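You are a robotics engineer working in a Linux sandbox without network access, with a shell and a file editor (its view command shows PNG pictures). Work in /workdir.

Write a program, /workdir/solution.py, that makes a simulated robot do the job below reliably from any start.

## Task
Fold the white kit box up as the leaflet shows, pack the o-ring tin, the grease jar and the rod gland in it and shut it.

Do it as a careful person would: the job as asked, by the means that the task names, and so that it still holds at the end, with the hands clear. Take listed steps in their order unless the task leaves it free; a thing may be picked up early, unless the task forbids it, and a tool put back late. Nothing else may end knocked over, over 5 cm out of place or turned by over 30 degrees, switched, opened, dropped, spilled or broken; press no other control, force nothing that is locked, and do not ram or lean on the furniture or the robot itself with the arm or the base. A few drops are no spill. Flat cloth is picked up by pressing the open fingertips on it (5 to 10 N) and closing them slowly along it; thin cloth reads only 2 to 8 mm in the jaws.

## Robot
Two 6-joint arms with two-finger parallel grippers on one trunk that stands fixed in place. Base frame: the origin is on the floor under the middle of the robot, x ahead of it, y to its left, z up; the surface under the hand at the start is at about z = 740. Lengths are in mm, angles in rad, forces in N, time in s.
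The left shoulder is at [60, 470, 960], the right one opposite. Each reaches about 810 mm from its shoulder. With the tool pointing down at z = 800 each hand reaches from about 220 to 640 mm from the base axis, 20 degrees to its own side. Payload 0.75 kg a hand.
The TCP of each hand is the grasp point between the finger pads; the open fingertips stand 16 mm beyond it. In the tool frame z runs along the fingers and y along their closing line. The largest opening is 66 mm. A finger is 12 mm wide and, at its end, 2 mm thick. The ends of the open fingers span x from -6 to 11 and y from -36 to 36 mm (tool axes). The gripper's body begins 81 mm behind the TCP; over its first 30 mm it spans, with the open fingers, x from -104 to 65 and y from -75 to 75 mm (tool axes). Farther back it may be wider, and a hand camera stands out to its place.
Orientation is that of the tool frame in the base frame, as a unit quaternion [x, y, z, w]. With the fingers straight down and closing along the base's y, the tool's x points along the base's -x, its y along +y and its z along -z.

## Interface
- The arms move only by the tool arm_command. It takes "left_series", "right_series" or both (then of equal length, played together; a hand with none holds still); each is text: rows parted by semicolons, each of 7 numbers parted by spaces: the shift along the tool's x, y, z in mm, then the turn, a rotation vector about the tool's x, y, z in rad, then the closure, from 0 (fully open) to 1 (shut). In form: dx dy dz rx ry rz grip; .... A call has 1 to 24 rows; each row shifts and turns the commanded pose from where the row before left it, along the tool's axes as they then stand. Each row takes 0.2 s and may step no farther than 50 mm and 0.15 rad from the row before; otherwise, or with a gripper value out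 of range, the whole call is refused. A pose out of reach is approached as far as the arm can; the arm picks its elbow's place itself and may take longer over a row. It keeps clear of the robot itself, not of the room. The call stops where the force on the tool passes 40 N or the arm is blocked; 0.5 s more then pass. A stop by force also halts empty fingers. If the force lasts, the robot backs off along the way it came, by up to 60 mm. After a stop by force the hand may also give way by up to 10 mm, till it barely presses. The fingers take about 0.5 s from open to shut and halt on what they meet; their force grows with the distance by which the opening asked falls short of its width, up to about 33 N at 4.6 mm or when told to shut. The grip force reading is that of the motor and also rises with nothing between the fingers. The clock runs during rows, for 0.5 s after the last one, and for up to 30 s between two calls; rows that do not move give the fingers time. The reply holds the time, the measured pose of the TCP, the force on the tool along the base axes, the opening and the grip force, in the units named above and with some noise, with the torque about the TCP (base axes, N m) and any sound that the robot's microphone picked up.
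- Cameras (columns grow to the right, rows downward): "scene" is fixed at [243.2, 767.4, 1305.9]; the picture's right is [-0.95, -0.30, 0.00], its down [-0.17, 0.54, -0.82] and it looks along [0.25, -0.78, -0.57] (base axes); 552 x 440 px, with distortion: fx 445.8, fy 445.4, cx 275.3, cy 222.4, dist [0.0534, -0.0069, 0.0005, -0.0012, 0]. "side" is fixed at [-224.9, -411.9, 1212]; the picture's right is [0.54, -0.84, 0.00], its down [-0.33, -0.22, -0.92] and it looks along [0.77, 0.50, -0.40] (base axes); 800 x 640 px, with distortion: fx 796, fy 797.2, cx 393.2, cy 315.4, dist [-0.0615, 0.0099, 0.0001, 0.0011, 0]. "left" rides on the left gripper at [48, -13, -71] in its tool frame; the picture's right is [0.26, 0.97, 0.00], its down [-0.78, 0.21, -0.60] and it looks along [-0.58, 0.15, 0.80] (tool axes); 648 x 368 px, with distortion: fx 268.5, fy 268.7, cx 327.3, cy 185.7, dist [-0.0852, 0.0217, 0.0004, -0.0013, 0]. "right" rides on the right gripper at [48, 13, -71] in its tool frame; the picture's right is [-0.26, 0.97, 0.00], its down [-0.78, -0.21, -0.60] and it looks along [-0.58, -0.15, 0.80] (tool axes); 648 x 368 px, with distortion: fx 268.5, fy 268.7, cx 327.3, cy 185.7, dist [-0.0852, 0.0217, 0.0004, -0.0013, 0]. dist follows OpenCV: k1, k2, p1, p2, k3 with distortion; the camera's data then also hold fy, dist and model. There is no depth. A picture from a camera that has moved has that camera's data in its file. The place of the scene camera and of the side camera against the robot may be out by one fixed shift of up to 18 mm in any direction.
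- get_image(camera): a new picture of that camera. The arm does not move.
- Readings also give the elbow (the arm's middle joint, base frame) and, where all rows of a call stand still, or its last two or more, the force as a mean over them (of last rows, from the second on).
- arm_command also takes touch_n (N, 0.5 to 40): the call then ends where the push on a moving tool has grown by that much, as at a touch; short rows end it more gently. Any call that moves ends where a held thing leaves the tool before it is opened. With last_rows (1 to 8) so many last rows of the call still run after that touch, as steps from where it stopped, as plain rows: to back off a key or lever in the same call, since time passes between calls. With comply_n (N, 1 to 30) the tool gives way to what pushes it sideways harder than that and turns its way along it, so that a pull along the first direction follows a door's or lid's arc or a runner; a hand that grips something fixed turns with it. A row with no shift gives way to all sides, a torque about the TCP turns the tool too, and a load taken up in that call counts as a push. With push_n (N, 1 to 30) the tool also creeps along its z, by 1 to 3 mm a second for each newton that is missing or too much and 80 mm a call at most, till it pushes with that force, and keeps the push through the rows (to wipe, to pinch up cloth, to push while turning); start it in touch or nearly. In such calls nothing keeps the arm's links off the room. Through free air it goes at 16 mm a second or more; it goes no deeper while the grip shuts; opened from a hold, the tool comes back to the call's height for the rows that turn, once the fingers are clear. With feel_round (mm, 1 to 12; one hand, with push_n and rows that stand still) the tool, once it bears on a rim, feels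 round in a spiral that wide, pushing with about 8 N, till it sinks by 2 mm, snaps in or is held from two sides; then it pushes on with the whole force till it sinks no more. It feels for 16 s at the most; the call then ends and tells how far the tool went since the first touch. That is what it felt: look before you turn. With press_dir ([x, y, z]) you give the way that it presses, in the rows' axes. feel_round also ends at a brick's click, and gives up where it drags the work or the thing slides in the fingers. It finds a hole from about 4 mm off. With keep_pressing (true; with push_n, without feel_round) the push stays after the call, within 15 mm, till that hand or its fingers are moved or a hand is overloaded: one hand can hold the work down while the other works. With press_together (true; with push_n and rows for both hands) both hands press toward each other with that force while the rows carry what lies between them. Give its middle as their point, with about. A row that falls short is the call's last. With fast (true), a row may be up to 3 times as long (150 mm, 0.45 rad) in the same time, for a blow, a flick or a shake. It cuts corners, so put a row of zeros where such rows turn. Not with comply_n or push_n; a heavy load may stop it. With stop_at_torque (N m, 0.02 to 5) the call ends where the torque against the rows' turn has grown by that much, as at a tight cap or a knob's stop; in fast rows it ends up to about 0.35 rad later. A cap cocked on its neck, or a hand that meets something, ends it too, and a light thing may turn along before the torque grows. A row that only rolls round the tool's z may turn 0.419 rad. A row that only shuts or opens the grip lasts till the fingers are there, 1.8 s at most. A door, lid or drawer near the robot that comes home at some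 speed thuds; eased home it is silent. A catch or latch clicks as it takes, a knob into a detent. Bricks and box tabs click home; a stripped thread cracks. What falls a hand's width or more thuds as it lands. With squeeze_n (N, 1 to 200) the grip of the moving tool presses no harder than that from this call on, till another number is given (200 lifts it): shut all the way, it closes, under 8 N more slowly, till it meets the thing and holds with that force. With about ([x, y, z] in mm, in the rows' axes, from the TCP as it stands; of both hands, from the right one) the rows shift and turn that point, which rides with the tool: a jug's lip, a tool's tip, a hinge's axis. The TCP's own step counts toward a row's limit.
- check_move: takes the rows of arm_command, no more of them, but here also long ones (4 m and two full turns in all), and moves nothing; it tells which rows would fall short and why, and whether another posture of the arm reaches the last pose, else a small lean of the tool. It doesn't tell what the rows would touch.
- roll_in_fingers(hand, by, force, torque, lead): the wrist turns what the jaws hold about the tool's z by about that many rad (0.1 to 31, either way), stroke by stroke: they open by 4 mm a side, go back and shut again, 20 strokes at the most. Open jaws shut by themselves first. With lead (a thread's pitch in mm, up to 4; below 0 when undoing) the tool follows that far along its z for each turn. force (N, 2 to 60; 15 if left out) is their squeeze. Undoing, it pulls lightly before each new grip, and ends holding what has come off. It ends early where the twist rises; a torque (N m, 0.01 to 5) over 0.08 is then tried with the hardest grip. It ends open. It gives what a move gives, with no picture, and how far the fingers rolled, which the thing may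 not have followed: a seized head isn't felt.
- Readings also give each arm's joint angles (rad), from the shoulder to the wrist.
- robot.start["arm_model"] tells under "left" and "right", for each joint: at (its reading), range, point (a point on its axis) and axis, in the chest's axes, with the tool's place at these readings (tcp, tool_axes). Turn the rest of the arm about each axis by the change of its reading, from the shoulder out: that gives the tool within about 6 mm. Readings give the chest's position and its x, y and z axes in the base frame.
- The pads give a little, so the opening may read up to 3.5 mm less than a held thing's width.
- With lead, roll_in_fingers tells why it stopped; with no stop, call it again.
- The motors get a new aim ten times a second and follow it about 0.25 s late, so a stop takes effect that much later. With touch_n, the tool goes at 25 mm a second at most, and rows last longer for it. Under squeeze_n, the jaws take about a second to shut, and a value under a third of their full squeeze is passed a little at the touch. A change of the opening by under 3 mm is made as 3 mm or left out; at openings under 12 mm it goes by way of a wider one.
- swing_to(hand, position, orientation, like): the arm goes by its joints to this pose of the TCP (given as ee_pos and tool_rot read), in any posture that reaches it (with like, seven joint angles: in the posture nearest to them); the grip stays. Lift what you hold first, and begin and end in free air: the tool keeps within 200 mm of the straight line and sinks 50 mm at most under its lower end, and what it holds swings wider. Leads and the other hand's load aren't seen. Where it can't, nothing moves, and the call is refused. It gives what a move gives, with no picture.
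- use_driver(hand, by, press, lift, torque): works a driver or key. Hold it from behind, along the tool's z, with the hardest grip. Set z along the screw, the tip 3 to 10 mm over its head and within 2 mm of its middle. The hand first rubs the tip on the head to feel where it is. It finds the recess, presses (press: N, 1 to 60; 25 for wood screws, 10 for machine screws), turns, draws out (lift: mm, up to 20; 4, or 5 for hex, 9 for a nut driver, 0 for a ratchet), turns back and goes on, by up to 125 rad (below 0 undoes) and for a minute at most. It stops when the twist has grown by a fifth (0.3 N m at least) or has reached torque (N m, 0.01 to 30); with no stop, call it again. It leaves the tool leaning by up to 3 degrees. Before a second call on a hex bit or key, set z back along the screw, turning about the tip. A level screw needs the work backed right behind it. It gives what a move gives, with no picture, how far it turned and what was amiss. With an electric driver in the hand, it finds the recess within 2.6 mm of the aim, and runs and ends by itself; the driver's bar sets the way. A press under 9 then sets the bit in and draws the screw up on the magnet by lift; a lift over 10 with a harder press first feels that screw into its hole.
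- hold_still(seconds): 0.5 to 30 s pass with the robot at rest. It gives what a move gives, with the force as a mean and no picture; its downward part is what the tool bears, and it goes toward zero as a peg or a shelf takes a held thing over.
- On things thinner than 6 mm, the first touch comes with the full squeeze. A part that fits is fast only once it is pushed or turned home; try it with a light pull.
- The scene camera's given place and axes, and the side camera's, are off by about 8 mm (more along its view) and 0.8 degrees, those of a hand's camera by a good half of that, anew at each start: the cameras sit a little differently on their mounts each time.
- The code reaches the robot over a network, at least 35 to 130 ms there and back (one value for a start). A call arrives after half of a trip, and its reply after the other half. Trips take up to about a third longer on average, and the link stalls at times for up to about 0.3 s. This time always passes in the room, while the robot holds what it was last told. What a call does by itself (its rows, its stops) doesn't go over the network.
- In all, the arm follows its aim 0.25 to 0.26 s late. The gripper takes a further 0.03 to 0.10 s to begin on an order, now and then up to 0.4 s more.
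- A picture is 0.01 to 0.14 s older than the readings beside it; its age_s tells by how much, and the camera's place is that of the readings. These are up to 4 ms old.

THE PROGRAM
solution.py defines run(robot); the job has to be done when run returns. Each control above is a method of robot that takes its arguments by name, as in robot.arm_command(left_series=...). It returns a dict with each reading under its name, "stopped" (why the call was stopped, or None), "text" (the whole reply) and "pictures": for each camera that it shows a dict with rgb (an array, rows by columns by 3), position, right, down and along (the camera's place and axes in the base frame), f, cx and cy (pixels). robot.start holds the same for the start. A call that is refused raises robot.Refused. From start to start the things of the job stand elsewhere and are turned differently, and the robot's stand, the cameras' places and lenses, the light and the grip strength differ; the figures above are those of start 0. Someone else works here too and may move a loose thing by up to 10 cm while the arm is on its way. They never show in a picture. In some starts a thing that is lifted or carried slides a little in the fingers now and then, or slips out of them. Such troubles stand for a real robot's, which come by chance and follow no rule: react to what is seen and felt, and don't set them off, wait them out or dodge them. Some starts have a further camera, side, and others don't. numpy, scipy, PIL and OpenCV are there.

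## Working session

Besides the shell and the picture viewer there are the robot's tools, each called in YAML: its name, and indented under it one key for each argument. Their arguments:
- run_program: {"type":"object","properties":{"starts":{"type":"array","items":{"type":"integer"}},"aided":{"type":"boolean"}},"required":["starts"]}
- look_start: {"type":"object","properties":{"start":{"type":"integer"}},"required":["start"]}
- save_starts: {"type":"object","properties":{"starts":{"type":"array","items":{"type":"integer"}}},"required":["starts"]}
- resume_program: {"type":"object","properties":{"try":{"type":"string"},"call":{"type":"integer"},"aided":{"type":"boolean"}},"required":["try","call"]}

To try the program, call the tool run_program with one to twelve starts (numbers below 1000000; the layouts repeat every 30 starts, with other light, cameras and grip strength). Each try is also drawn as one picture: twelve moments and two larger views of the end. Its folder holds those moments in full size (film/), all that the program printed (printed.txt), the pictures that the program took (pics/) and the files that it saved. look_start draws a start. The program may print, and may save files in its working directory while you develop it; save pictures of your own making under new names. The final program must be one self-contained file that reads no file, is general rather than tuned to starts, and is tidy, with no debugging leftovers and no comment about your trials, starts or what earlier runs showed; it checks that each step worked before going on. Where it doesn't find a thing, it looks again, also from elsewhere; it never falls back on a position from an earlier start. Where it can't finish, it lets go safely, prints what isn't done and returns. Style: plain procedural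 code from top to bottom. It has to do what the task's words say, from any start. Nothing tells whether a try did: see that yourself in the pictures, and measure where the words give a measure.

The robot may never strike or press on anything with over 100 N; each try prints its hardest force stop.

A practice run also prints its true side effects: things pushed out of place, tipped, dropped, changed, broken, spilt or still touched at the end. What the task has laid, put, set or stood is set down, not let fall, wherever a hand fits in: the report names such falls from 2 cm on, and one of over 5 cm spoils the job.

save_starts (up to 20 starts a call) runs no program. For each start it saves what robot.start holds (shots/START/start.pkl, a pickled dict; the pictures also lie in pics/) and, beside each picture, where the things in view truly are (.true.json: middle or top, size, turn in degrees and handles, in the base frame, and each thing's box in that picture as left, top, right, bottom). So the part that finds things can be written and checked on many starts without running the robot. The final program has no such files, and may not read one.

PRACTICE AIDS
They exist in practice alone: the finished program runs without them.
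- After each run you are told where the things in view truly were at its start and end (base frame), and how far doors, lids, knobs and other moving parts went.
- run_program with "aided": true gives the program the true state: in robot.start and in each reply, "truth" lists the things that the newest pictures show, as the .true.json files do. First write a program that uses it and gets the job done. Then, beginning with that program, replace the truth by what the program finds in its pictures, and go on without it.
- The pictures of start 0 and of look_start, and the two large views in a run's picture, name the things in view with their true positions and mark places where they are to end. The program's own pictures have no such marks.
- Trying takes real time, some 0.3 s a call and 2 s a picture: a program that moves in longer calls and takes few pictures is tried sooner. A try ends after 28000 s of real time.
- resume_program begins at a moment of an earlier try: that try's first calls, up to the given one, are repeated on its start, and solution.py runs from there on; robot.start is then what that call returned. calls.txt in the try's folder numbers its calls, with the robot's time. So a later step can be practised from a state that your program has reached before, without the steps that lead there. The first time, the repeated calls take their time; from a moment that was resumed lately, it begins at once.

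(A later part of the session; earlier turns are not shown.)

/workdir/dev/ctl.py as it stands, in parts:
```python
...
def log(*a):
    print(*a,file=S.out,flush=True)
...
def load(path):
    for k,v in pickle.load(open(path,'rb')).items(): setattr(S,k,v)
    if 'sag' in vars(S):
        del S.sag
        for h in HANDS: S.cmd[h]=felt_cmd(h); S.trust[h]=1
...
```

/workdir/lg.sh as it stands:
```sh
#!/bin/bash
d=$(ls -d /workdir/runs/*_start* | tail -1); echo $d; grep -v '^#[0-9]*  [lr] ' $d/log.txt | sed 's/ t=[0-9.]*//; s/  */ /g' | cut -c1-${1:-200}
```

```bash
cd /workdir; for e in 18 19 20 21 22 23 24 25 26 28 29; do echo "### e$e"; cat dev/e$e.py; done; cat dev/hull.py dev/opt2.py
```

```text
### e18
def run(robot):
    init(robot)
    try:
        load('/workdir/runs/008_start26/cal.pkl'); travel('left',ready('left')); travel('right',ready('right')); see()
        place(435,40,0,(0,-120),(0,200))
        crease('right',Flap((-96.5,-20),(-1,0),(0,1),20,53),'left side',hold3((35,10),-10,-36,115),8,over=12); save('near')
        place(345,30,0,(0,-120),(0,200)); save('placed')
        crease('left',Flap((96.5,40),(1,0),(0,-1),38,53),'right side',hold3((-35,10),-11,34,17),8,over=10); save('sides')
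        for s,e in((-1,1),(1,1),(1,-1),(-1,-1)): ear(s,e)
        save('ears'); tip_tray(-1,-1); save('tipped'); front(); break_top(); save('broken'); roll()
    finally: dump()
### e19
def run(robot):
    init(robot)
    try:
        load('/workdir/runs/032_start26/sides.pkl')
        for s,e in((-1,1),(1,1),(1,-1),(-1,-1)): ear(s,e,t0=-10)
        save('ears'); tip_tray(-1,-1); save('tipped'); front(); break_top(); save('broken'); roll()
    finally: dump()
### e20
def fine(tag):
    snap('side'); t=S.truth; log('   *',tag,[(''.join(w[0] for w in n.split()),t[n]['now']) for n in('front wall','wall top','inner wall')],'sum %.1f'%sum(t[n]['now'] for n in('front wall','wall top','inner wall')),t['white kit box']['centre'],t['white kit box']['tilt'],S.r['right_opening'],S.r['right_grip_force'],app(inv(boxT()),tipof('right')))
def run(robot):
    init(robot)
    try:
        load('/workdir/runs/033_start26/low.pkl'); h='right'; f=Flap((0,-86.6),(0,-1),(1,0),12,112,0)
        def at(r,z,lean,op,F=Z3): R=f.ori(lean); return H(R,f.o+f.n*r+UP*z-R@[2.8,-f.side*op/2,16.07]),1-op/66,F
        k=[here(h),at(-30,14,0,33,-2*UP),at(-31,5,0,34,-3*UP)]
        act(h,seg(k,3)+[k[-1]]*2,'lower'); fine('lower')
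        T=at(-14,5,0,25)[0]; act(h,[(T,.62,Z3)]*3); fine('half')
        jaws(h,1.,6); fine('shut')
        p=app(T,[2.8,0,16])
        for a in(3,6,9):
            R=Rx(a); act(h,[(H(R,p-R@p+UP*a*.3)@T,1.,Z3)]*3,'rock'); jaws(h,1.,3); fine('rock %d'%a)
            if S.r[h+'_opening']<11: break
        act(h,[(H(np.eye(3),[0,-8,0])@T,1.,Z3)]*3,'back'); fine('back'); look('',('right',))
        jaws(h,.6); fine('open')
    finally: dump()
### e21
def fine(tag):
    snap('left'); t=S.truth; log('   *',tag,[(''.join(w[0] for w in n.split()),t[n]['now']) for n in('front wall','wall top','inner wall')],'sum %.1f'%sum(t[n]['now'] for n in('front wall','wall top','inner wall')),t['white kit box']['centre'],t['white kit box']['tilt'],S.r['right_opening'],S.r['right_grip_force'],app(inv(boxT()),tipof('right')))
def run(robot):
    init(robot)
    try:
        load('/workdir/runs/033_start26/low.pkl'); h='right'; f=Flap((0,-86.6),(0,-1),(1,0),12,112,0)
        def at(r,z,lean,op,F=Z3): R=f.ori(lean); return H(R,f.o+f.n*r+UP*z-R@[2.8,-f.side*op/2,16.07]),1-op/66,F
        k=[here(h),at(-30,14,0,33,-2*UP),at(-31,5,0,34,-3*UP)]
        act(h,seg(k,3)+[k[-1]]*2,'lower')
        approach('left',boxT()@H(Ry(32)@Rx(-37)@Rz(-172)@DOWN,[43,-19,55]),0.); fine('lower'); save('lower')
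        for op in(28,24,20,16,12.5,9):
            act(h,[at(2-op,5,0,op)]*4); fine(op)
        jaws(h,1.,6); fine('shut'); 
        for op in(6,9,12,15,18):
            jaws(h,1-op/66,4); fine('open %d'%op)
    finally: dump()
### e22
def run(robot):
    init(robot)
    try:
        load('/workdir/runs/037_start26/back.pkl')
        bw=S.truth['back wall']['now']-1
        travel('left',H(ori(-90,30),[380,330,1000])); grip_wall('right',0,12); save('held')
        bend('left',lambda t:wing_pose(1,t,bw,1,4,37,272),152,86); save('wing1')
        bw=S.truth['back wall']['now']-1; travel('left',H(ori(-90,40),[400,350,980]))
        bend('left',lambda t:wing_pose(-1,t,bw,-1,4,37,272),152,86); save('wing2')
        bw=S.truth['back wall']['now']-1
        bend('left',lambda t:flap_pose(t,bw,-1,0,10),122,68); save('flap')
    finally: dump()
### e23
def run(robot):
    init(robot)
    try:
        load('/workdir/runs/040_start26/pinched.pkl'); jaws('right',.5); retreat('right'); back_up(92); save('back2')
        bw=S.truth['back wall']['now']; assert bw>25; travel('left',H(ori(-90,30),[400,380,1000])); grip_wall('right',0,12); save('held'); shut(bw-2)
    finally: dump()
### e24
def run(robot):
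    init(robot)
    try:
        load('/workdir/runs/041_start26/back2.pkl'); travel('left',H(ori(-90,30),[400,380,1000]))
        grip_wall('right',0,12); carry(365,-10,-15); jaws('right',.4); move('right',lifted(goal('right'),70)); see('carried')
        for n,s in zip(ITEMS,((-50,-8),(3,14),(52,-8))): pack(n,s)
        travel('right',ready('right')); see('packed'); save('packed')
        shut(S.truth['back wall']['now']-2)
    finally: dump()
### e25
def run(robot):
    init(robot)
    try:
        load('/workdir/runs/040_start26/pinched.pkl'); look('start')
        overfold(1,158,2); overfold(-1,158,25); save('wings')
        jaws('right',.5); retreat('right'); back_up(92); save('back2'); travel('left',H(ori(-90,30),[400,380,1000]))
        shut(S.truth['back wall']['now']-2)
    finally: dump()
### e26
def run(robot):
    init(robot)
    try:
        load('/workdir/runs/038_start26/held.pkl'); bw=33
        bend('left',lambda t:wing_at(1,t,bw),(140,155,168),92); save('wing1')
        travel('left',H(ori(-90,40),[400,350,980]))
        bend('left',lambda t:wing_at(-1,t,bw),(140,155,168),92); save('wing2')
    finally: dump()
### e28
def run(robot):
    init(robot)
    try:
        load('/workdir/runs/044_start26/wing2.pkl'); bend('left',lambda t:flap_pose(t,33,-1,0,10),(124,),70); save('flap')
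        travel('left',H(ori(-90,30),[400,380,1000]))
        carry(365,-10,-15); jaws('right',.4); move('right',lifted(goal('right'),70)); see('carried')
        for n,s in zip(ITEMS,((-50,-8),(3,14),(52,-8))): pack(n,s)
        travel('right',ready('right')); see('packed'); save('packed')
        shut(S.truth['back wall']['now']-2)
    finally: dump()
### e29
def run(robot):
    init(robot)
    try:
        load('/workdir/runs/046_start26/over.pkl'); see(); h='left'; B=boxT()
        move('right',[B@stop_pose(-122,42),B@stop_pose(-122,92)],step=10); act(h,lidrows(62,68,4)); look('68',('side','right'))
        for a,b in((55,90),(90,108),(108,125)):
            act('right',[(flap_push(68,f,30),0.,Z3) for f in np.linspace(a,b,5)],'push'); look('pushed',('side','right'))
        ls=np.linspace(68,77,6)
        play({'left':world(lidrows(68,77,6)),'right':[(B@flap_push(l,125-1.5*(l-68),30),0.,Z3) for l in ls]},'in'); look('77',('side','right')); save('in')
        move('right',[H(np.eye(3),B[:3,:3]@[0,-35,3])@goal('right'),B@stop_pose(-100,40)],step=6); look('away',('side','right'))
        assert S.truth['lid']['now']>75
        act(h,lidrows(77,91,9,7),'down'); wait(3); look('90',('side','scene','right')); save('down')
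        move(h,lifted(goal(h),25),step=5); see('up'); retreat(h); move('right',back_off(goal('right'),30)); retreat('right'); see('end'); wait(20); see('end')
    finally: dump()
from scipy.spatial import cKDTree, ConvexHull
BODY=[((-32,32),(-75,75),(-92,-81)),((-108,-55),(-25,25),(-138,-92)),((-60,-25),(-18,18),(-135,-110)),((28,65),(-22,22),(-92,-66)),((-28,28),(-32,32),(-225,-92))]
def corners(b): return np.array([[x,y,z] for x in b[0] for y in b[1] for z in b[2]],float)
def fingerhull(op,s): return np.array([(x,s*(op/2+yy),z) for x,yy,z in[(-2.1,0,16),(7.7,0,16),(7.7,2,16),(-2.1,2,16),(-27,6,-50),(23,6,-50),(23,28,-50),(-27,28,-50),(-22,5,-81),(20,5,-81),(20,28,-81),(-22,28,-81)]])
def surf(V,st=7):
    out=[]
    for t in ConvexHull(V).simplices:
        a,b,c=V[t]; n=int(max(np.linalg.norm(a-b),np.linalg.norm(a-c),np.linalg.norm(c-b))/st)+1
        out+=[a+(b-a)*i/n+(c-a)*j/n for i in range(n+1) for j in range(n+1-i)]
    P=np.array(out); return P[np.unique(np.round(P/4),axis=0,return_index=True)[1]]
BP=np.vstack([surf(corners(b)) for b in BODY]); FP={s:surf(fingerhull(0,s),4) for s in(1,-1)}
def handpts(T,g,fingers=True): return app(T,np.vstack([BP]+[(FP[s]+[0,s*33*(1-g),0])[FP[s][:,2]<(99 if fingers else -45)] for s in(1,-1)]))
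def boxpts(B,ang,skip=()):
    F=panel_frames(ang); out=[]
    for n,(_,_,_,P) in PANELS.items():
        if n in skip: continue
        G=np.stack(np.meshgrid(np.arange(P[:,0].min(),P[:,0].max()+.1,3),np.arange(P[:,1].min(),P[:,1].max()+.1,3)),-1).reshape(-1,2)
        G=G[[cv2.pointPolygonTest(P.astype(np.float32),tuple(map(float,g)),False)>=0 for g in G]]
        out.append(app(B@F[n],np.c_[G,np.full(len(G),1.35)]))
    return np.vstack(out)
def plate(P): return np.linalg.norm(np.maximum(np.c_[P[:,0]-180,np.maximum(P[:,2]-833,783-P[:,2])],0),axis=1).min()
def leaflet(P): return ((600+(P[:,2]-740)*0.6-P[:,0])*0.86).min()
def audit(name,B,h,path,other=None,ang=None,skip=()):
    Q=[];D=[];pl=lf=tb=oh=bx=999
    K=cKDTree(handpts(B@other[0],other[1])) if other else None; KB=cKDTree(boxpts(B,ang,skip)) if ang is not None else None
    for T,g,*F in path:
        q,d=ik(h,B@T); Q.append(q*57.3);D.append(d); P=handpts(B@T,g); Pb=handpts(B@T,g,False)
        pl=min(pl,plate(P)); lf=min(lf,leaflet(P)); tb=min(tb,Pb[:,2].min()-740)
        if K: oh=min(oh,K.query(P)[0].min())
        if KB: bx=min(bx,KB.query(P)[0].min())
    Q=np.array(Q)
    print('%-18s %s d %3d q2 %3d q5 %3d..%3d q4 %4d q6 %4d..%4d | plate %3d leaf %3d table %3d hand %3d box %3d'%(name,h[0],max(D),Q[:,1].max(),Q[:,4].min(),Q[:,4].max(),abs(Q[:,3]).max(),Q[:,5].min(),Q[:,5].max(),pl,lf,tb,oh,bx))
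for f in('core','vis','ctl','model','hull','ops','do','do2','do3','do4','do5'): exec(open(f'dev/{f}.py').read())
def margin(h,B,path):
    Q=[];D=[]
    for T in path: q,d=ik(h,B@T); Q.append(np.degrees(q)); D.append(d)
    Q=np.array(Q); jump=abs(np.diff(Q[:,[3,5]],axis=0)).max() if len(Q)>1 else 0
    P=np.vstack([handpts(B@T,.5)[::9] for T in path[::3]+path[-1:]])
    m=dict(d=(575-max(D))/2,near=(min(D)-230)/2,q5lo=Q[:,4].min()-10,q5hi=126-Q[:,4].max(),q6=175-abs(Q[:,5]).max(),q4=175-abs(Q[:,3]).max(),jump=90-jump,plate=plate(P)/1.5,leaf=leaflet(P)/2)
    return m
def best(name,fn,lo,hi,n=700):
    rng=np.random.default_rng(0); lo=np.array(lo,float); hi=np.array(hi,float); b=(-1e9,None,None)
    for i in range(n):
        v=rng.uniform(lo,hi) if i<n//2 else np.clip(b[1]+rng.normal(size=len(lo))*(hi-lo)*.06,lo,hi)
        B=H(Rz(v[2]),[v[0],v[1],740]); m={}
        for h,path in fn(v[3:]): m|={h[0]+k:x for k,x in margin(h,B,path).items()}
        s=min(m.values())-.03*abs(v[2])
        if s>b[0]: b=(s,v,m)
    print(name,np.round(b[1]),{k:round(x) for k,x in sorted(b[2].items(),key=lambda t:t[1])[:5]})
if __name__=='__main__':
    hold=('right',[wall_grip(0,18,12)]); lo=[340,30,-30]; hi=[420,120,30]
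    best('tip',lambda u:[hold,('left',[T for T,g,F in tip_path(np.linspace(0,90,10),u[0],u[1])])],lo+[-40,-15],hi+[40,20])
    for s in(1,-1):
        for fl in(1,-1): best('wing %d %d'%(s,fl),lambda u:[hold,('left',[wing_pose(s,t,47,fl,u[0],37,272) for t in np.linspace(0,152,12)])],lo+[0],hi+[30])
    for fl in(1,-1): best('flap %d'%fl,lambda u:[hold,('left',[flap_pose(t,47,fl,0,u[0]) for t in np.linspace(0,108,12)])],lo+[-20],hi+[20])
```

```bash
cd /workdir; ls runs | tail -20; ls runs/048_start26; ls shots/26 shots/26/pics; python3 - <<'E'
import pickle,json
d=pickle.load(open('shots/26/start.pkl','rb'))
print(d.keys()); print(d['text'][:2500])
print({k:(v if k!='rgb' else v.shape) for k,v in d['pictures']['left'].items()})
L=pickle.load(open('runs/048_start26/log.pkl','rb'))
for t in L[-1]['truth']: print(t)
E
```

```text
029_start26
030_start26
031_start26
032_start26
033_start26
034_start26
035_start26
036_start26
037_start26
038_start26
039_start26
040_start26
041_start26
042_start26
043_start26
044_start26
045_start26
046_start26
047_start26
048_start26
calls.txt
data.pkl
down.pkl
film
film.png
in.pkl
log.pkl
log.txt
pics
printed.txt
solution.py
shots/26:
pics
start.pkl

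shots/26/pics:
000_left.json
000_left.png
000_left.true.json
000_right.json
000_right.png
000_right.true.json
000_scene.json
000_scene.png
000_scene.true.json
000_side.json
000_side.png
000_side.true.json
dict_keys(['stopped', 'text', 'time_s', 'left_ee_pos', 'left_tool_rot', 'left_wrist_force', 'left_torque', 'left_opening', 'left_grip_force', 'left_joint angles', 'left_elbow', 'right_ee_pos', 'right_tool_rot', 'right_wrist_force', 'right_torque', 'right_opening', 'right_grip_force', 'right_joint angles', 'right_elbow', 'chest position', 'chest axes', 'pictures', 'arm_model'])
time_s: 0.0
left_ee_pos: [350.4, 52.0, 984.2]
left_tool_rot: [0.001, 1.0, 0.006, -0.004]
left_wrist_force: [0.5, -0.7, 0.6]
left_torque: [0.02, 0.0, -0.02]
left_opening: 66.0
left_grip_force: 0.1
left_joint angles: [0.963, 0.569, 0.0, 0.99, 0.0, 1.599, 0.962]
left_elbow: [180.9, 296.2, 1180.0]
right_ee_pos: [429.7, -335.9, 989.7]
right_tool_rot: [-0.001, 1.0, -0.003, -0.005]
right_wrist_force: [-0.1, 0.4, -0.5]
right_torque: [-0.05, 0.01, 0.04]
right_opening: 66.0
right_grip_force: 0.1
right_joint angles: [0.347, 0.143, 0.0, 1.627, 0.0, 1.384, 0.346]
right_elbow: [155.1, -435.1, 1248.9]
chest position: [-0.1, 0.1, 959.9]
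chest axes: [[1.0, 0.0, 0.0], [0.0, 1.0, 0.0], [0.0, 0.0, 1.0]]
{'position': array([ 302.5,   39.1, 1056.4]), 'right': array([-0.2547,  0.967 ,  0.0143]), 'down': array([0.78  , 0.1967, 0.594 ]), 'along': array([ 0.5716,  0.1624, -0.8043]), 'f': 268.5, 'cx': 327.3, 'cy': 185.7, 'fy': 268.7, 'dist': array([-0.0852,  0.0217,  0.0004, -0.0013,  0.    ]), 'model': 'radial', 'age_s': 0.023, 'rgb': (368, 648, 3)}
{'name': 'white kit box', 'centre': [363.0, -14.0, 741.0], 'size': [193.0, 173.0, 3.0], 'yaw': -15.0, 'tilt': 0, 'foot_top_z': [740.0, 743.0]}
{'name': 'white kit box wall top', 'centre': [342.0, -94.0, 795.0], 'moves': 'turns', 'axis': [-0.97, 0.26, 0.0], 'pivot': [341.0, -98.0, 794.0], 'now': 84.4, 'shut_open': [90.0, 0.0]}
{'name': 'white kit box front wall', 'centre': [341.0, -97.0, 768.0], 'moves': 'turns', 'axis': [-0.97, 0.26, 0.0], 'pivot': [341.0, -97.0, 741.0], 'now': 89.5, 'shut_open': [90.0, 0.0]}
{'name': 'white kit box inner wall', 'centre': [343.0, -91.0, 769.0], 'handles': [[343.0, -90.0, 751.0]], 'moves': 'turns', 'axis': [-0.97, 0.26, 0.0], 'pivot': [343.0, -91.0, 795.0], 'now': 94.8, 'shut_open': [90.0, 0.0]}
{'name': 'white kit box lid flap', 'centre': [344.0, -86.0, 772.0], 'handles': [[344.0, -87.0, 757.0]], 'moves': 'turns', 'axis': [0.97, -0.26, 0.0], 'pivot': [344.0, -85.0, 794.0], 'now': 87.2, 'shut_open': [90.0, 0.0]}
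{'name': 'white kit box lid', 'centre': [365.0, -7.0, 794.0], 'moves': 'turns', 'axis': [0.97, -0.26, 0.0], 'pivot': [386.0, 72.0, 794.0], 'now': 92.5, 'shut_open': [90.0, 0.0]}
{'name': 'white kit box right lid wing', 'centre': [453.0, -34.0, 774.0], 'handles': [[450.0, -46.0, 757.0]], 'moves': 'turns', 'axis': [0.26, 0.97, 0.0], 'pivot': [454.0, -30.0, 794.0], 'now': 89.2, 'shut_open': [90.0, 0.0]}
{'name': 'white kit box right side', 'centre': [456.0, -38.0, 768.0], 'moves': 'turns', 'axis': [-0.26, -0.97, 0.0], 'pivot': [456.0, -38.0, 741.0], 'now': 90.0, 'shut_open': [90.0, 0.0]}
{'name': 'white kit box left lid wing', 'centre': [275.0, 14.0, 774.0], 'handles': [[272.0, 2.0, 757.0]], 'moves': 'turns', 'axis': [-0.26, -0.97, 0.0], 'pivot': [276.0, 17.0, 794.0], 'now': 90.4, 'shut_open': [90.0, 0.0]}
{'name': 'white kit box left side', 'centre': [270.0, 11.0, 768.0], 'moves': 'turns', 'axis': [0.26, 0.97, 0.0], 'pivot': [270.0, 11.0, 741.0], 'now': 89.6, 'shut_open': [90.0, 0.0]}
{'name': 'white kit box back wall', 'centre': [386.0, 71.0, 768.0], 'moves': 'turns', 'axis': [0.97, -0.26, 0.0], 'pivot': [385.0, 70.0, 741.0], 'now': 87.6, 'shut_open': [90.0, 0.0]}
```

View /workdir/v/lay0.png

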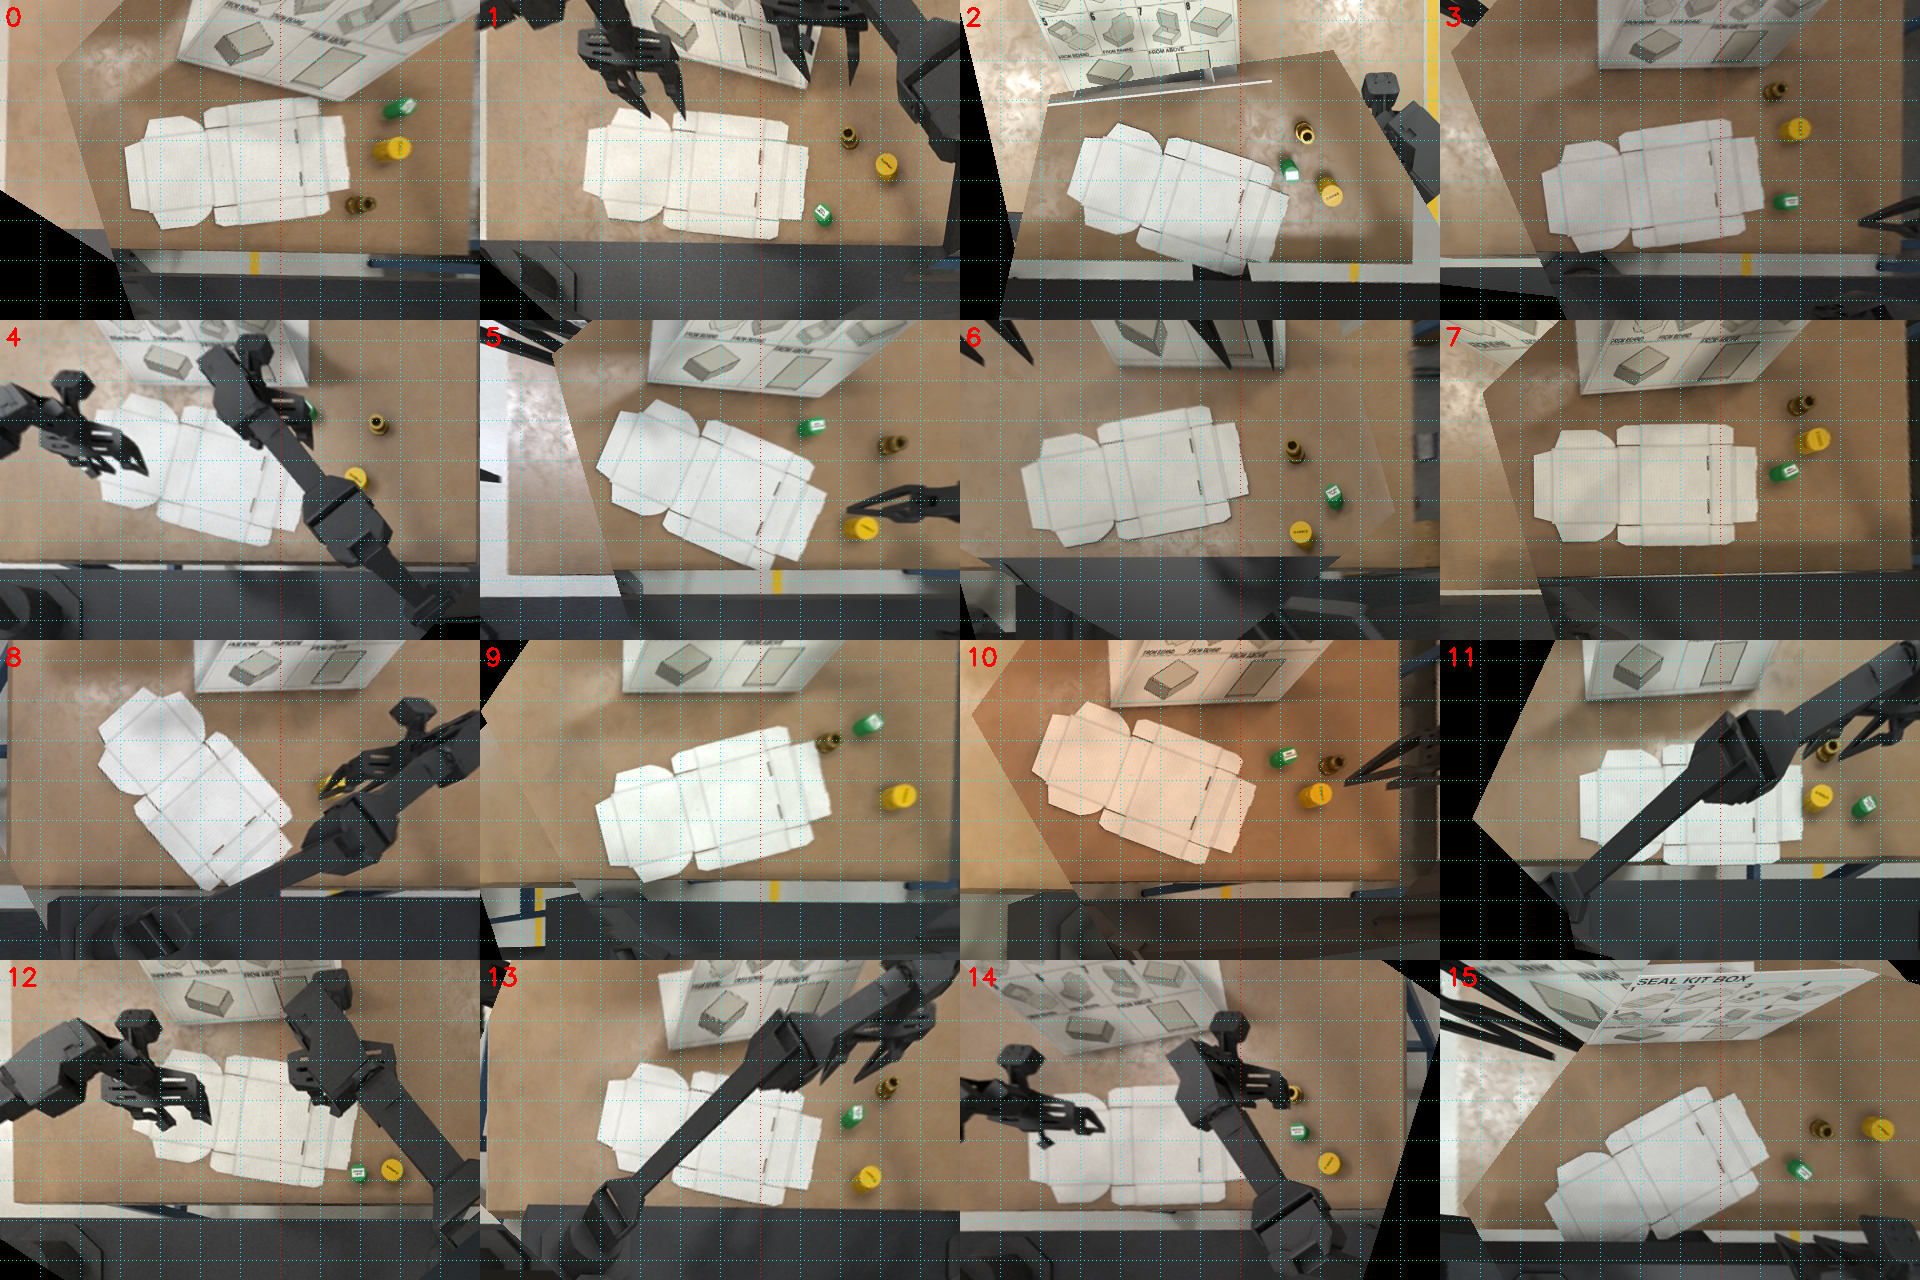

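```bash
cd /workdir; for r in 033 034 035 036; do echo "== $r"; tail -n 32 runs/${r}_start26/log.txt | sed 's/ t=[0-9.]*//; s/  */ /g' | cut -c1-230; done
```

```text
== 033
#202 leave r box [ 5.6 -220.9 153.3] err [-0.4 1. 0.7] F [11.1, 9.7, -2.0] op 66.0 d 348
#202 leave l box [ 1.4 50. 17. ] err [-1.4 1.9 -0.7] F [2.6, -3.1, 12.3] op 0.0 d 400
 [left] #204 [337.0, 27.0, 741.0] 3.0 0 rs=88.4 rfe=90 rbe=89 ls=86.4 lfe=90 lbe=89 fw=47
saved stood at call 204
#205 grip r box [ 3. -149.1 68.4] err [ 0.3 -0.8 0.9] F [-7.2, -8.6, 8.5] op 1.8 d 332
 [gripped] #206 [337.0, 27.0, 741.0] 3.0 0 rs=88.4 rfe=90 rbe=89 ls=86.4 lfe=90 lbe=89 fw=45
#207 bend r box [ 3.8 -91.3 88.2] err [ 1. -0.7 2.3] F [-5.7, -19.7, 17.1] op 1.8 d 535
#207 bend l box [ 1.3 50.9 17. ] err [-1.5 2.8 -0.7] F [2.2, -2.3, 10.9] op 0.0 d 400
 [bent] #208 [337.0, 28.0, 741.0] 3.0 0 rs=88.4 rfe=90 rbe=89 ls=86.4 lfe=90 lbe=89 fw=66 wt=33 iw=13
#209 bend r box [ 3.8 -112.3 59.8] err [1. 2.3 4.3] F [-5.9, -17.5, 7.1] op 1.8 d 538
#209 bend l box [ 1.3 50.9 17. ] err [-1.5 2.9 -0.7] F [1.8, -2.4, 11.0] op 0.0 d 400
 [held] #211 [337.0, 28.0, 741.0] 3.0 0 rs=88.4 rfe=90 rbe=89 ls=86.4 lfe=90 lbe=89 fw=26 wt=85 iw=10
#212 let go r box [ 3. -120.4 135.4] err [ 0.2 -0.3 0.5] F [0.7, -0.9, -9.1] op 39.8 d 468
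 [broken] #214 [337.0, 28.0, 741.0] 3.0 0 rs=88.4 rfe=90 rbe=89 ls=86.4 lfe=90 lbe=89 fw=37 wt=48
saved broken at call 214
#215 to r box [ -1. -193.7 82.5] err [-0.4 -0.5 0.4] F [3.5, 3.0, 5.8] op 65.5 d 345
#216 over r box [ 0.1 -85.2 62.3] err [ 0.7 -0.9 -0.8] F [-7.7, -13.7, 6.8] op 65.5 d 417
#216 over l box [ 1.5 49. 17. ] err [-1.7 3.1 -0.7] F [-0.7, 0.8, 11.9] op 0.0 d 400
 [over] #217 [337.0, 28.0, 741.0] 3.0 0 rs=88.7 rfe=91 rbe=89 ls=87.7 lfe=97 lbe=89 fw=90 wt=80 iw=6
#218 down r box [ -0.4 -73.5 45.9] err [ 0.2 -0.6 -0.9] F [-4.3, -10.0, 7.3] op 48.9 d 452
#218 down l box [ 1.5 49. 17. ] err [-1.7 3.1 -0.7] F [1.0, -1.3, 13.0] op 0.0 d 400
 [down] #220 [337.0, 28.0, 741.0] 3.0 0 rs=90.1 rfe=90 rbe=89 ls=90.5 lfe=93 lbe=89 fw=90 wt=98 iw=23
saved down at call 220
#221 down r box [ -1.4 -75.2 32.6] err [-0.8 1.9 0.3] F [-7.6, -11.9, 6.8] op 25.2 d 482
 [low] #223 [337.0, 28.0, 741.0] 3.0 0 rs=90.1 rfe=90 rbe=89 ls=90.5 lfe=91 lbe=89 fw=90 wt=98 iw=59
#224 l box [ 3.9 46.1 120.2] err [0.6 0.1 0.2] F [-1.5, 0.7, -8.4] op 0.0 d 407
#225 l box [-19.4 373.1 220.3] err [-1.5 -0.3 0.3] F [10.9, -4.0, 0.6] op 0.0 d 295
saved low at call 225
 >> [] 22.9 23.2
 [shut] #228 [338.0, 29.0, 741.0] 3.0 0 rs=90.1 rfe=90 rbe=89 ls=90.4 lfe=90 lbe=89 fw=89 wt=96 iw=63
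 >> [] 27.8 2.8
 [open] #230 [338.0, 27.0, 741.0] 4.0 0 rs=90.1 rfe=90 rbe=89 ls=90.3 lfe=90 lbe=89 fw=89 wt=96 iw=59
== 034
#226 lower r box [ -0. -72.4 20.2] err [ 0.6 0.2 -1.1] F [-3.0, -4.7, 5.4] op 34.3 d 485
 * lower [('fw', 88.7), ('wt', 96.0), ('iw', 56.9)] sum 241.6 [338.0, 28.0, 741.0] 0 34.3 0.0 [ 0.6 -72.5 4. ]
#228 r box [ -1.2 -81.1 20.3] err [-0.6 4. -1. ] F [7.9, 16.1, 0.3] op 26.0 d 475
 * half [('fw', 88.9), ('wt', 94.8), ('iw', 65.8)] sum 249.5 [337.0, 22.0, 741.0] 0 26.0 7.7 [ -0.5 -81.1 4. ]
 >> [] 8.3 20.6
 * shut [('fw', 89.9), ('wt', 71.0), ('iw', 109.2)] sum 270.1 [338.0, 29.0, 742.0] 0 8.3 20.6 [ 0.5 -82.5 4.2]
#232 rock r box [ -1.4 -87.2 20.9] err [-0.8 -1.2 -1.3] F [8.8, 15.8, -4.7] op 8.3 d 466
 >> [] 8.3 21.1
 * rock 3 [('fw', 89.9), ('wt', 71.1), ('iw', 109.0)] sum 270.0 [337.0, 24.0, 745.0] 2 8.3 21.1 [ -0.9 -86.7 4.8]
#235 back r box [ -1. -94.7 21.3] err [-0.4 -1.6 -0. ] F [-3.7, -8.3, 0.4] op 8.3 d 468
 * back [('fw', 89.9), ('wt', 71.4), ('iw', 108.8)] sum 270.1 [337.0, 17.0, 743.0] 0 8.3 21.2 [ -0.5 -94.7 5. ]
 [] #237 [337.0, 17.0, 743.0] 4.0 0 rs=90.1 rfe=90 rbe=89 ls=89.7 lfe=90 lbe=89 fw=90 wt=71 iw=109
 >> [] 26.8 0.7
 * open [('fw', 88.2), ('wt', 70.4), ('iw', 89.7)] sum 248.3 [338.0, 8.0, 742.0] 0 26.8 0.7 [ -0.4 -94.6 5.1]
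== 035
#227 l box [ 44.5 -16.4 118.6] err [ 1.5 2.6 -1.4] F [-14.9, 12.7, 3.7] op 66.0 d 519
#228 l box [ 43.1 -17.1 51.8] err [ 0.1 1.9 -3.2] F [-12.7, 11.5, 5.5] op 66.0 d 518
 * lower [('fw', 88.6), ('wt', 96.4), ('iw', 55.0)] sum 240.0 [338.0, 26.0, 741.0] 0 33.8 1.9 [ 0.2 -73.4 4. ]
saved lower at call 229
 >> ['stopped in row 3 (right hand): the held thing left the tool; the commanded pose is now the measured one']
#230 stopped r box [ 0.3 -73.5 20.1] err [ 0.9 1.1 -1.2] F [0.4, 0.6, 0.0] op 26.5 d 484
#230 r box [ 0.3 -73.5 20.1] err [0. 0. 0.] F [0.4, 0.6, 0.0] op 26.5 d 485
 * 28 [('fw', 88.9), ('wt', 96.6), ('iw', 63.3)] sum 248.8 [338.0, 29.0, 741.0] 0 26.5 7.9 [ 0.9 -73.5 3.9]
#232 r box [ 1.6 -74.2 27.7] err [2.2 2.4 6.4] F [9.3, 15.8, -8.7] op 25.2 d 482
 * 24 [('fw', 88.9), ('wt', 92.8), ('iw', 68.6)] sum 250.3 [340.0, 29.0, 749.0] 0 25.2 10.2 [ 2.3 -74. 11.4]
#234 r box [ 1.4 -75.7 28.4] err [2. 2.9 7.1] F [9.0, 17.4, -6.6] op 21.3 d 480
 * 20 [('fw', 88.8), ('wt', 82.9), ('iw', 83.3)] sum 255.0 [339.0, 29.0, 746.0] 2 21.3 8.1 [ 2. -75.5 12.1]
#236 r box [ 2. -77.2 29.1] err [2.6 3.4 7.8] F [6.9, 10.6, -7.4] op 17.9 d 479
 * 16 [('fw', 89.0), ('wt', 76.8), ('iw', 92.7)] sum 258.5 [340.0, 29.0, 746.0] 3 17.9 12.9 [ 2.7 -77. 12.8]
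#238 r box [ 2.4 -78.2 30. ] err [3. 4.2 8.7] F [6.1, 11.6, -7.1] op 14.0 d 477
 * 12.5 [('fw', 89.4), ('wt', 71.1), ('iw', 102.9)] sum 263.4 [341.0, 30.0, 746.0] 3 14.0 8.5 [ 3.2 -77.9 13.7]
 >> ['stopped in row 2 (right hand): the held thing left the tool; the commanded pose is now the measured one']
#240 stopped r box [ 1.4 -80.2 28.7] err [2. 3.9 7.4] F [0.5, 1.6, 0.1] op 12.0 d 476
#240 r box [ 1.4 -80.2 28.7] err [0. 0. 0.] F [0.5, 1.6, 0.1] op 12.0 d 477
 * 9 [('fw', 89.6), ('wt', 79.2), ('iw', 99.9)] sum 268.7 [340.0, 31.0, 741.0] 0 12.0 0.0 [ 2.1 -80. 12.4]
 >> ['heard: click, click'] 8.3 26.5
 * shut [('fw', 89.7), ('wt', 80.4), ('iw', 100.0)] sum 270.1 [340.0, 31.0, 742.0] 0 8.3 26.5 [ 2.1 -80.1 12.3]
 >> [] 8.6 16.4
 * open 6 [('fw', 89.7), ('wt', 80.4), ('iw', 100.0)] sum 270.1 [340.0, 31.0, 742.0] 0 8.6 16.4 [ 2. -80.2 12.2]
 >> [] 8.6 11.7
 * open 9 [('fw', 89.5), ('wt', 81.3), ('iw', 97.8)] sum 268.6 [340.0, 31.0, 742.0] 0 8.6 11.7 [ 2. -80.2 12.2]
 >> [] 13.0 0.2
 * open 12 [('fw', 89.5), ('wt', 81.5), ('iw', 97.7)] sum 268.7 [340.0, 31.0, 742.0] 0 13.0 0.2 [ 1.9 -80.3 12.1]
 >> [] 16.1 0.1
 * open 15 [('fw', 89.5), ('wt', 81.5), ('iw', 97.7)] sum 268.7 [340.0, 31.0, 742.0] 0 16.1 0.1 [ 1.9 -80.3 12.1]
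 >> [] 19.0 0.2
 * open 18 [('fw', 89.5), ('wt', 81.5), ('iw', 97.7)] sum 268.7 [340.0, 31.0, 742.0] 0 19.0 0.2 [ 1.9 -80.3 12.1]
== 036
#296 in l box [-13.7 363.4 42.2] err [0. 0. 0.] F [-4.9, -2.6, 1.9] op 46.0 d 259
 >> [] 0.0 21.2
 [gripped] #298 [338.0, 63.0, 742.0] 3.0 0 rs=90.0 rbe=89 ls=89.7 lfe=90 lbe=89 fw=90 wt=84 iw=97 l=-2
!! far left [200. 328. 768.3] 179.01289680132308 [ -32.5 68.1 156.5 88.1 73.3 -124. ]
 >> ["left hand out of reach, approached as far as the arm can: row 2 (row 2: the arm would meet the robot's body; short by 23.0 mm and 0.087 rad)", 'stopped in row 3 (left hand): the force on the tool passed its limit at 46 N (th
#299 stopped l box [-17. 362.8 45.3] err [44.2 92.8 8.5] F [-4.3, -3.0, 1.0] op 0.0 d 276
#299 turn l box [-17. 362.8 45.3] err [0. 0. 0.] F [-4.3, -3.0, 1.0] op 0.0 d 251
 [held] #302 [338.0, 63.0, 742.0] 3.0 0 rs=90.0 rbe=89 ls=89.7 lfe=90 lbe=89 fw=90 wt=84 iw=97 l=-2
 >> ['stopped in row 8 (left hand): the force on the tool passed its limit at 40 N (the readings are from after the stop); the commanded pose is now the measured one']
#303 stopped l box [-18.2 337. 47.6] err [75.7 68.9 -7.3] F [2.9, 0.6, 0.7] op 0.0 d 183
#303 back l box [-18.2 337. 47.6] err [0. 0. 0.] F [2.9, 0.6, 0.7] op 0.0 d 250
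 >> [] 26.0 0.0
#305 l box [-27.6 417.9 87.4] err [-0.1 -0.1 1.7] F [-2.7, -5.0, -9.6] op 26.0 d 276
 [bent] #307 [338.0, 63.0, 742.0] 4.0 0 rs=90.0 rbe=89 ls=89.7 lfe=90 lbe=89 fw=90 wt=84 iw=97 bw=6 l=-2
saved wing2 at call 307
 >> ['stopped in row 10 (left hand): the force on the tool passed its limit at 40 N (the readings are from after the stop); the commanded pose is now the measured one']
#308 stopped l box [ -4.1 402.7 56.1] err [-6.9 11.5 21.7] F [3.2, 2.3, -0.4] op 46.0 d 347
#308 l box [ -4.1 402.7 56.1] err [0. 0. 0.] F [3.2, 2.3, -0.4] op 46.0 d 326
 >> ['stopped in row 3 (left hand): the force on the tool passed its limit at 40 N (the readings are from after the stop); the commanded pose is now the measured one']
#309 stopped l box [ -1.9 399.6 56.6] err [-4.7 68.1 28.6] F [-1.2, -2.3, 1.7] op 46.0 d 325
#309 in l box [ -1.9 399.6 56.6] err [0. 0. 0.] F [-1.2, -2.3, 1.7] op 46.0 d 324
 >> [] 0.0 21.3
 [gripped] #311 [338.0, 63.0, 742.0] 4.0 0 rs=90.0 rbe=89 ls=89.7 lfe=90 lbe=89 fw=90 wt=84 iw=97 bw=6 l=-2
 >> ['stopped in row 3 (left hand): the force on the tool passed its limit at 40 N (the readings are from after the stop); the commanded pose is now the measured one']
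#312 stopped l box [ 0.9 397.4 57.2] err [ -1.9 110.8 3.5] F [3.4, -1.6, 0.8] op 0.0 d 335
#312 turn l box [ 0.9 397.4 57.2] err [0. 0. 0.] F [3.4, -1.6, 0.8] op 0.0 d 324
 [held] #315 [338.0, 63.0, 742.0] 4.0 0 rs=90.0 rbe=89 ls=89.7 lfe=90 lbe=89 fw=90 wt=84 iw=97 bw=6 l=-2
#316 back l box [ 0.9 314.8 53.8] err [-1.9 2.1 0. ] F [3.5, -1.5, 4.2] op 0.0 d 259
 >> [] 26.0 0.0
#318 l box [ 2.1 349.3 136.9] err [-0.7 0.4 0.8] F [-1.9, -1.6, -9.4] op 26.0 d 277
 [bent] #320 [338.0, 63.0, 742.0] 4.0 0 rs=90.0 rbe=89 ls=89.7 lfe=90 lbe=89 fw=90 wt=84 iw=97 bw=6 l=-2
saved flap at call 320
```

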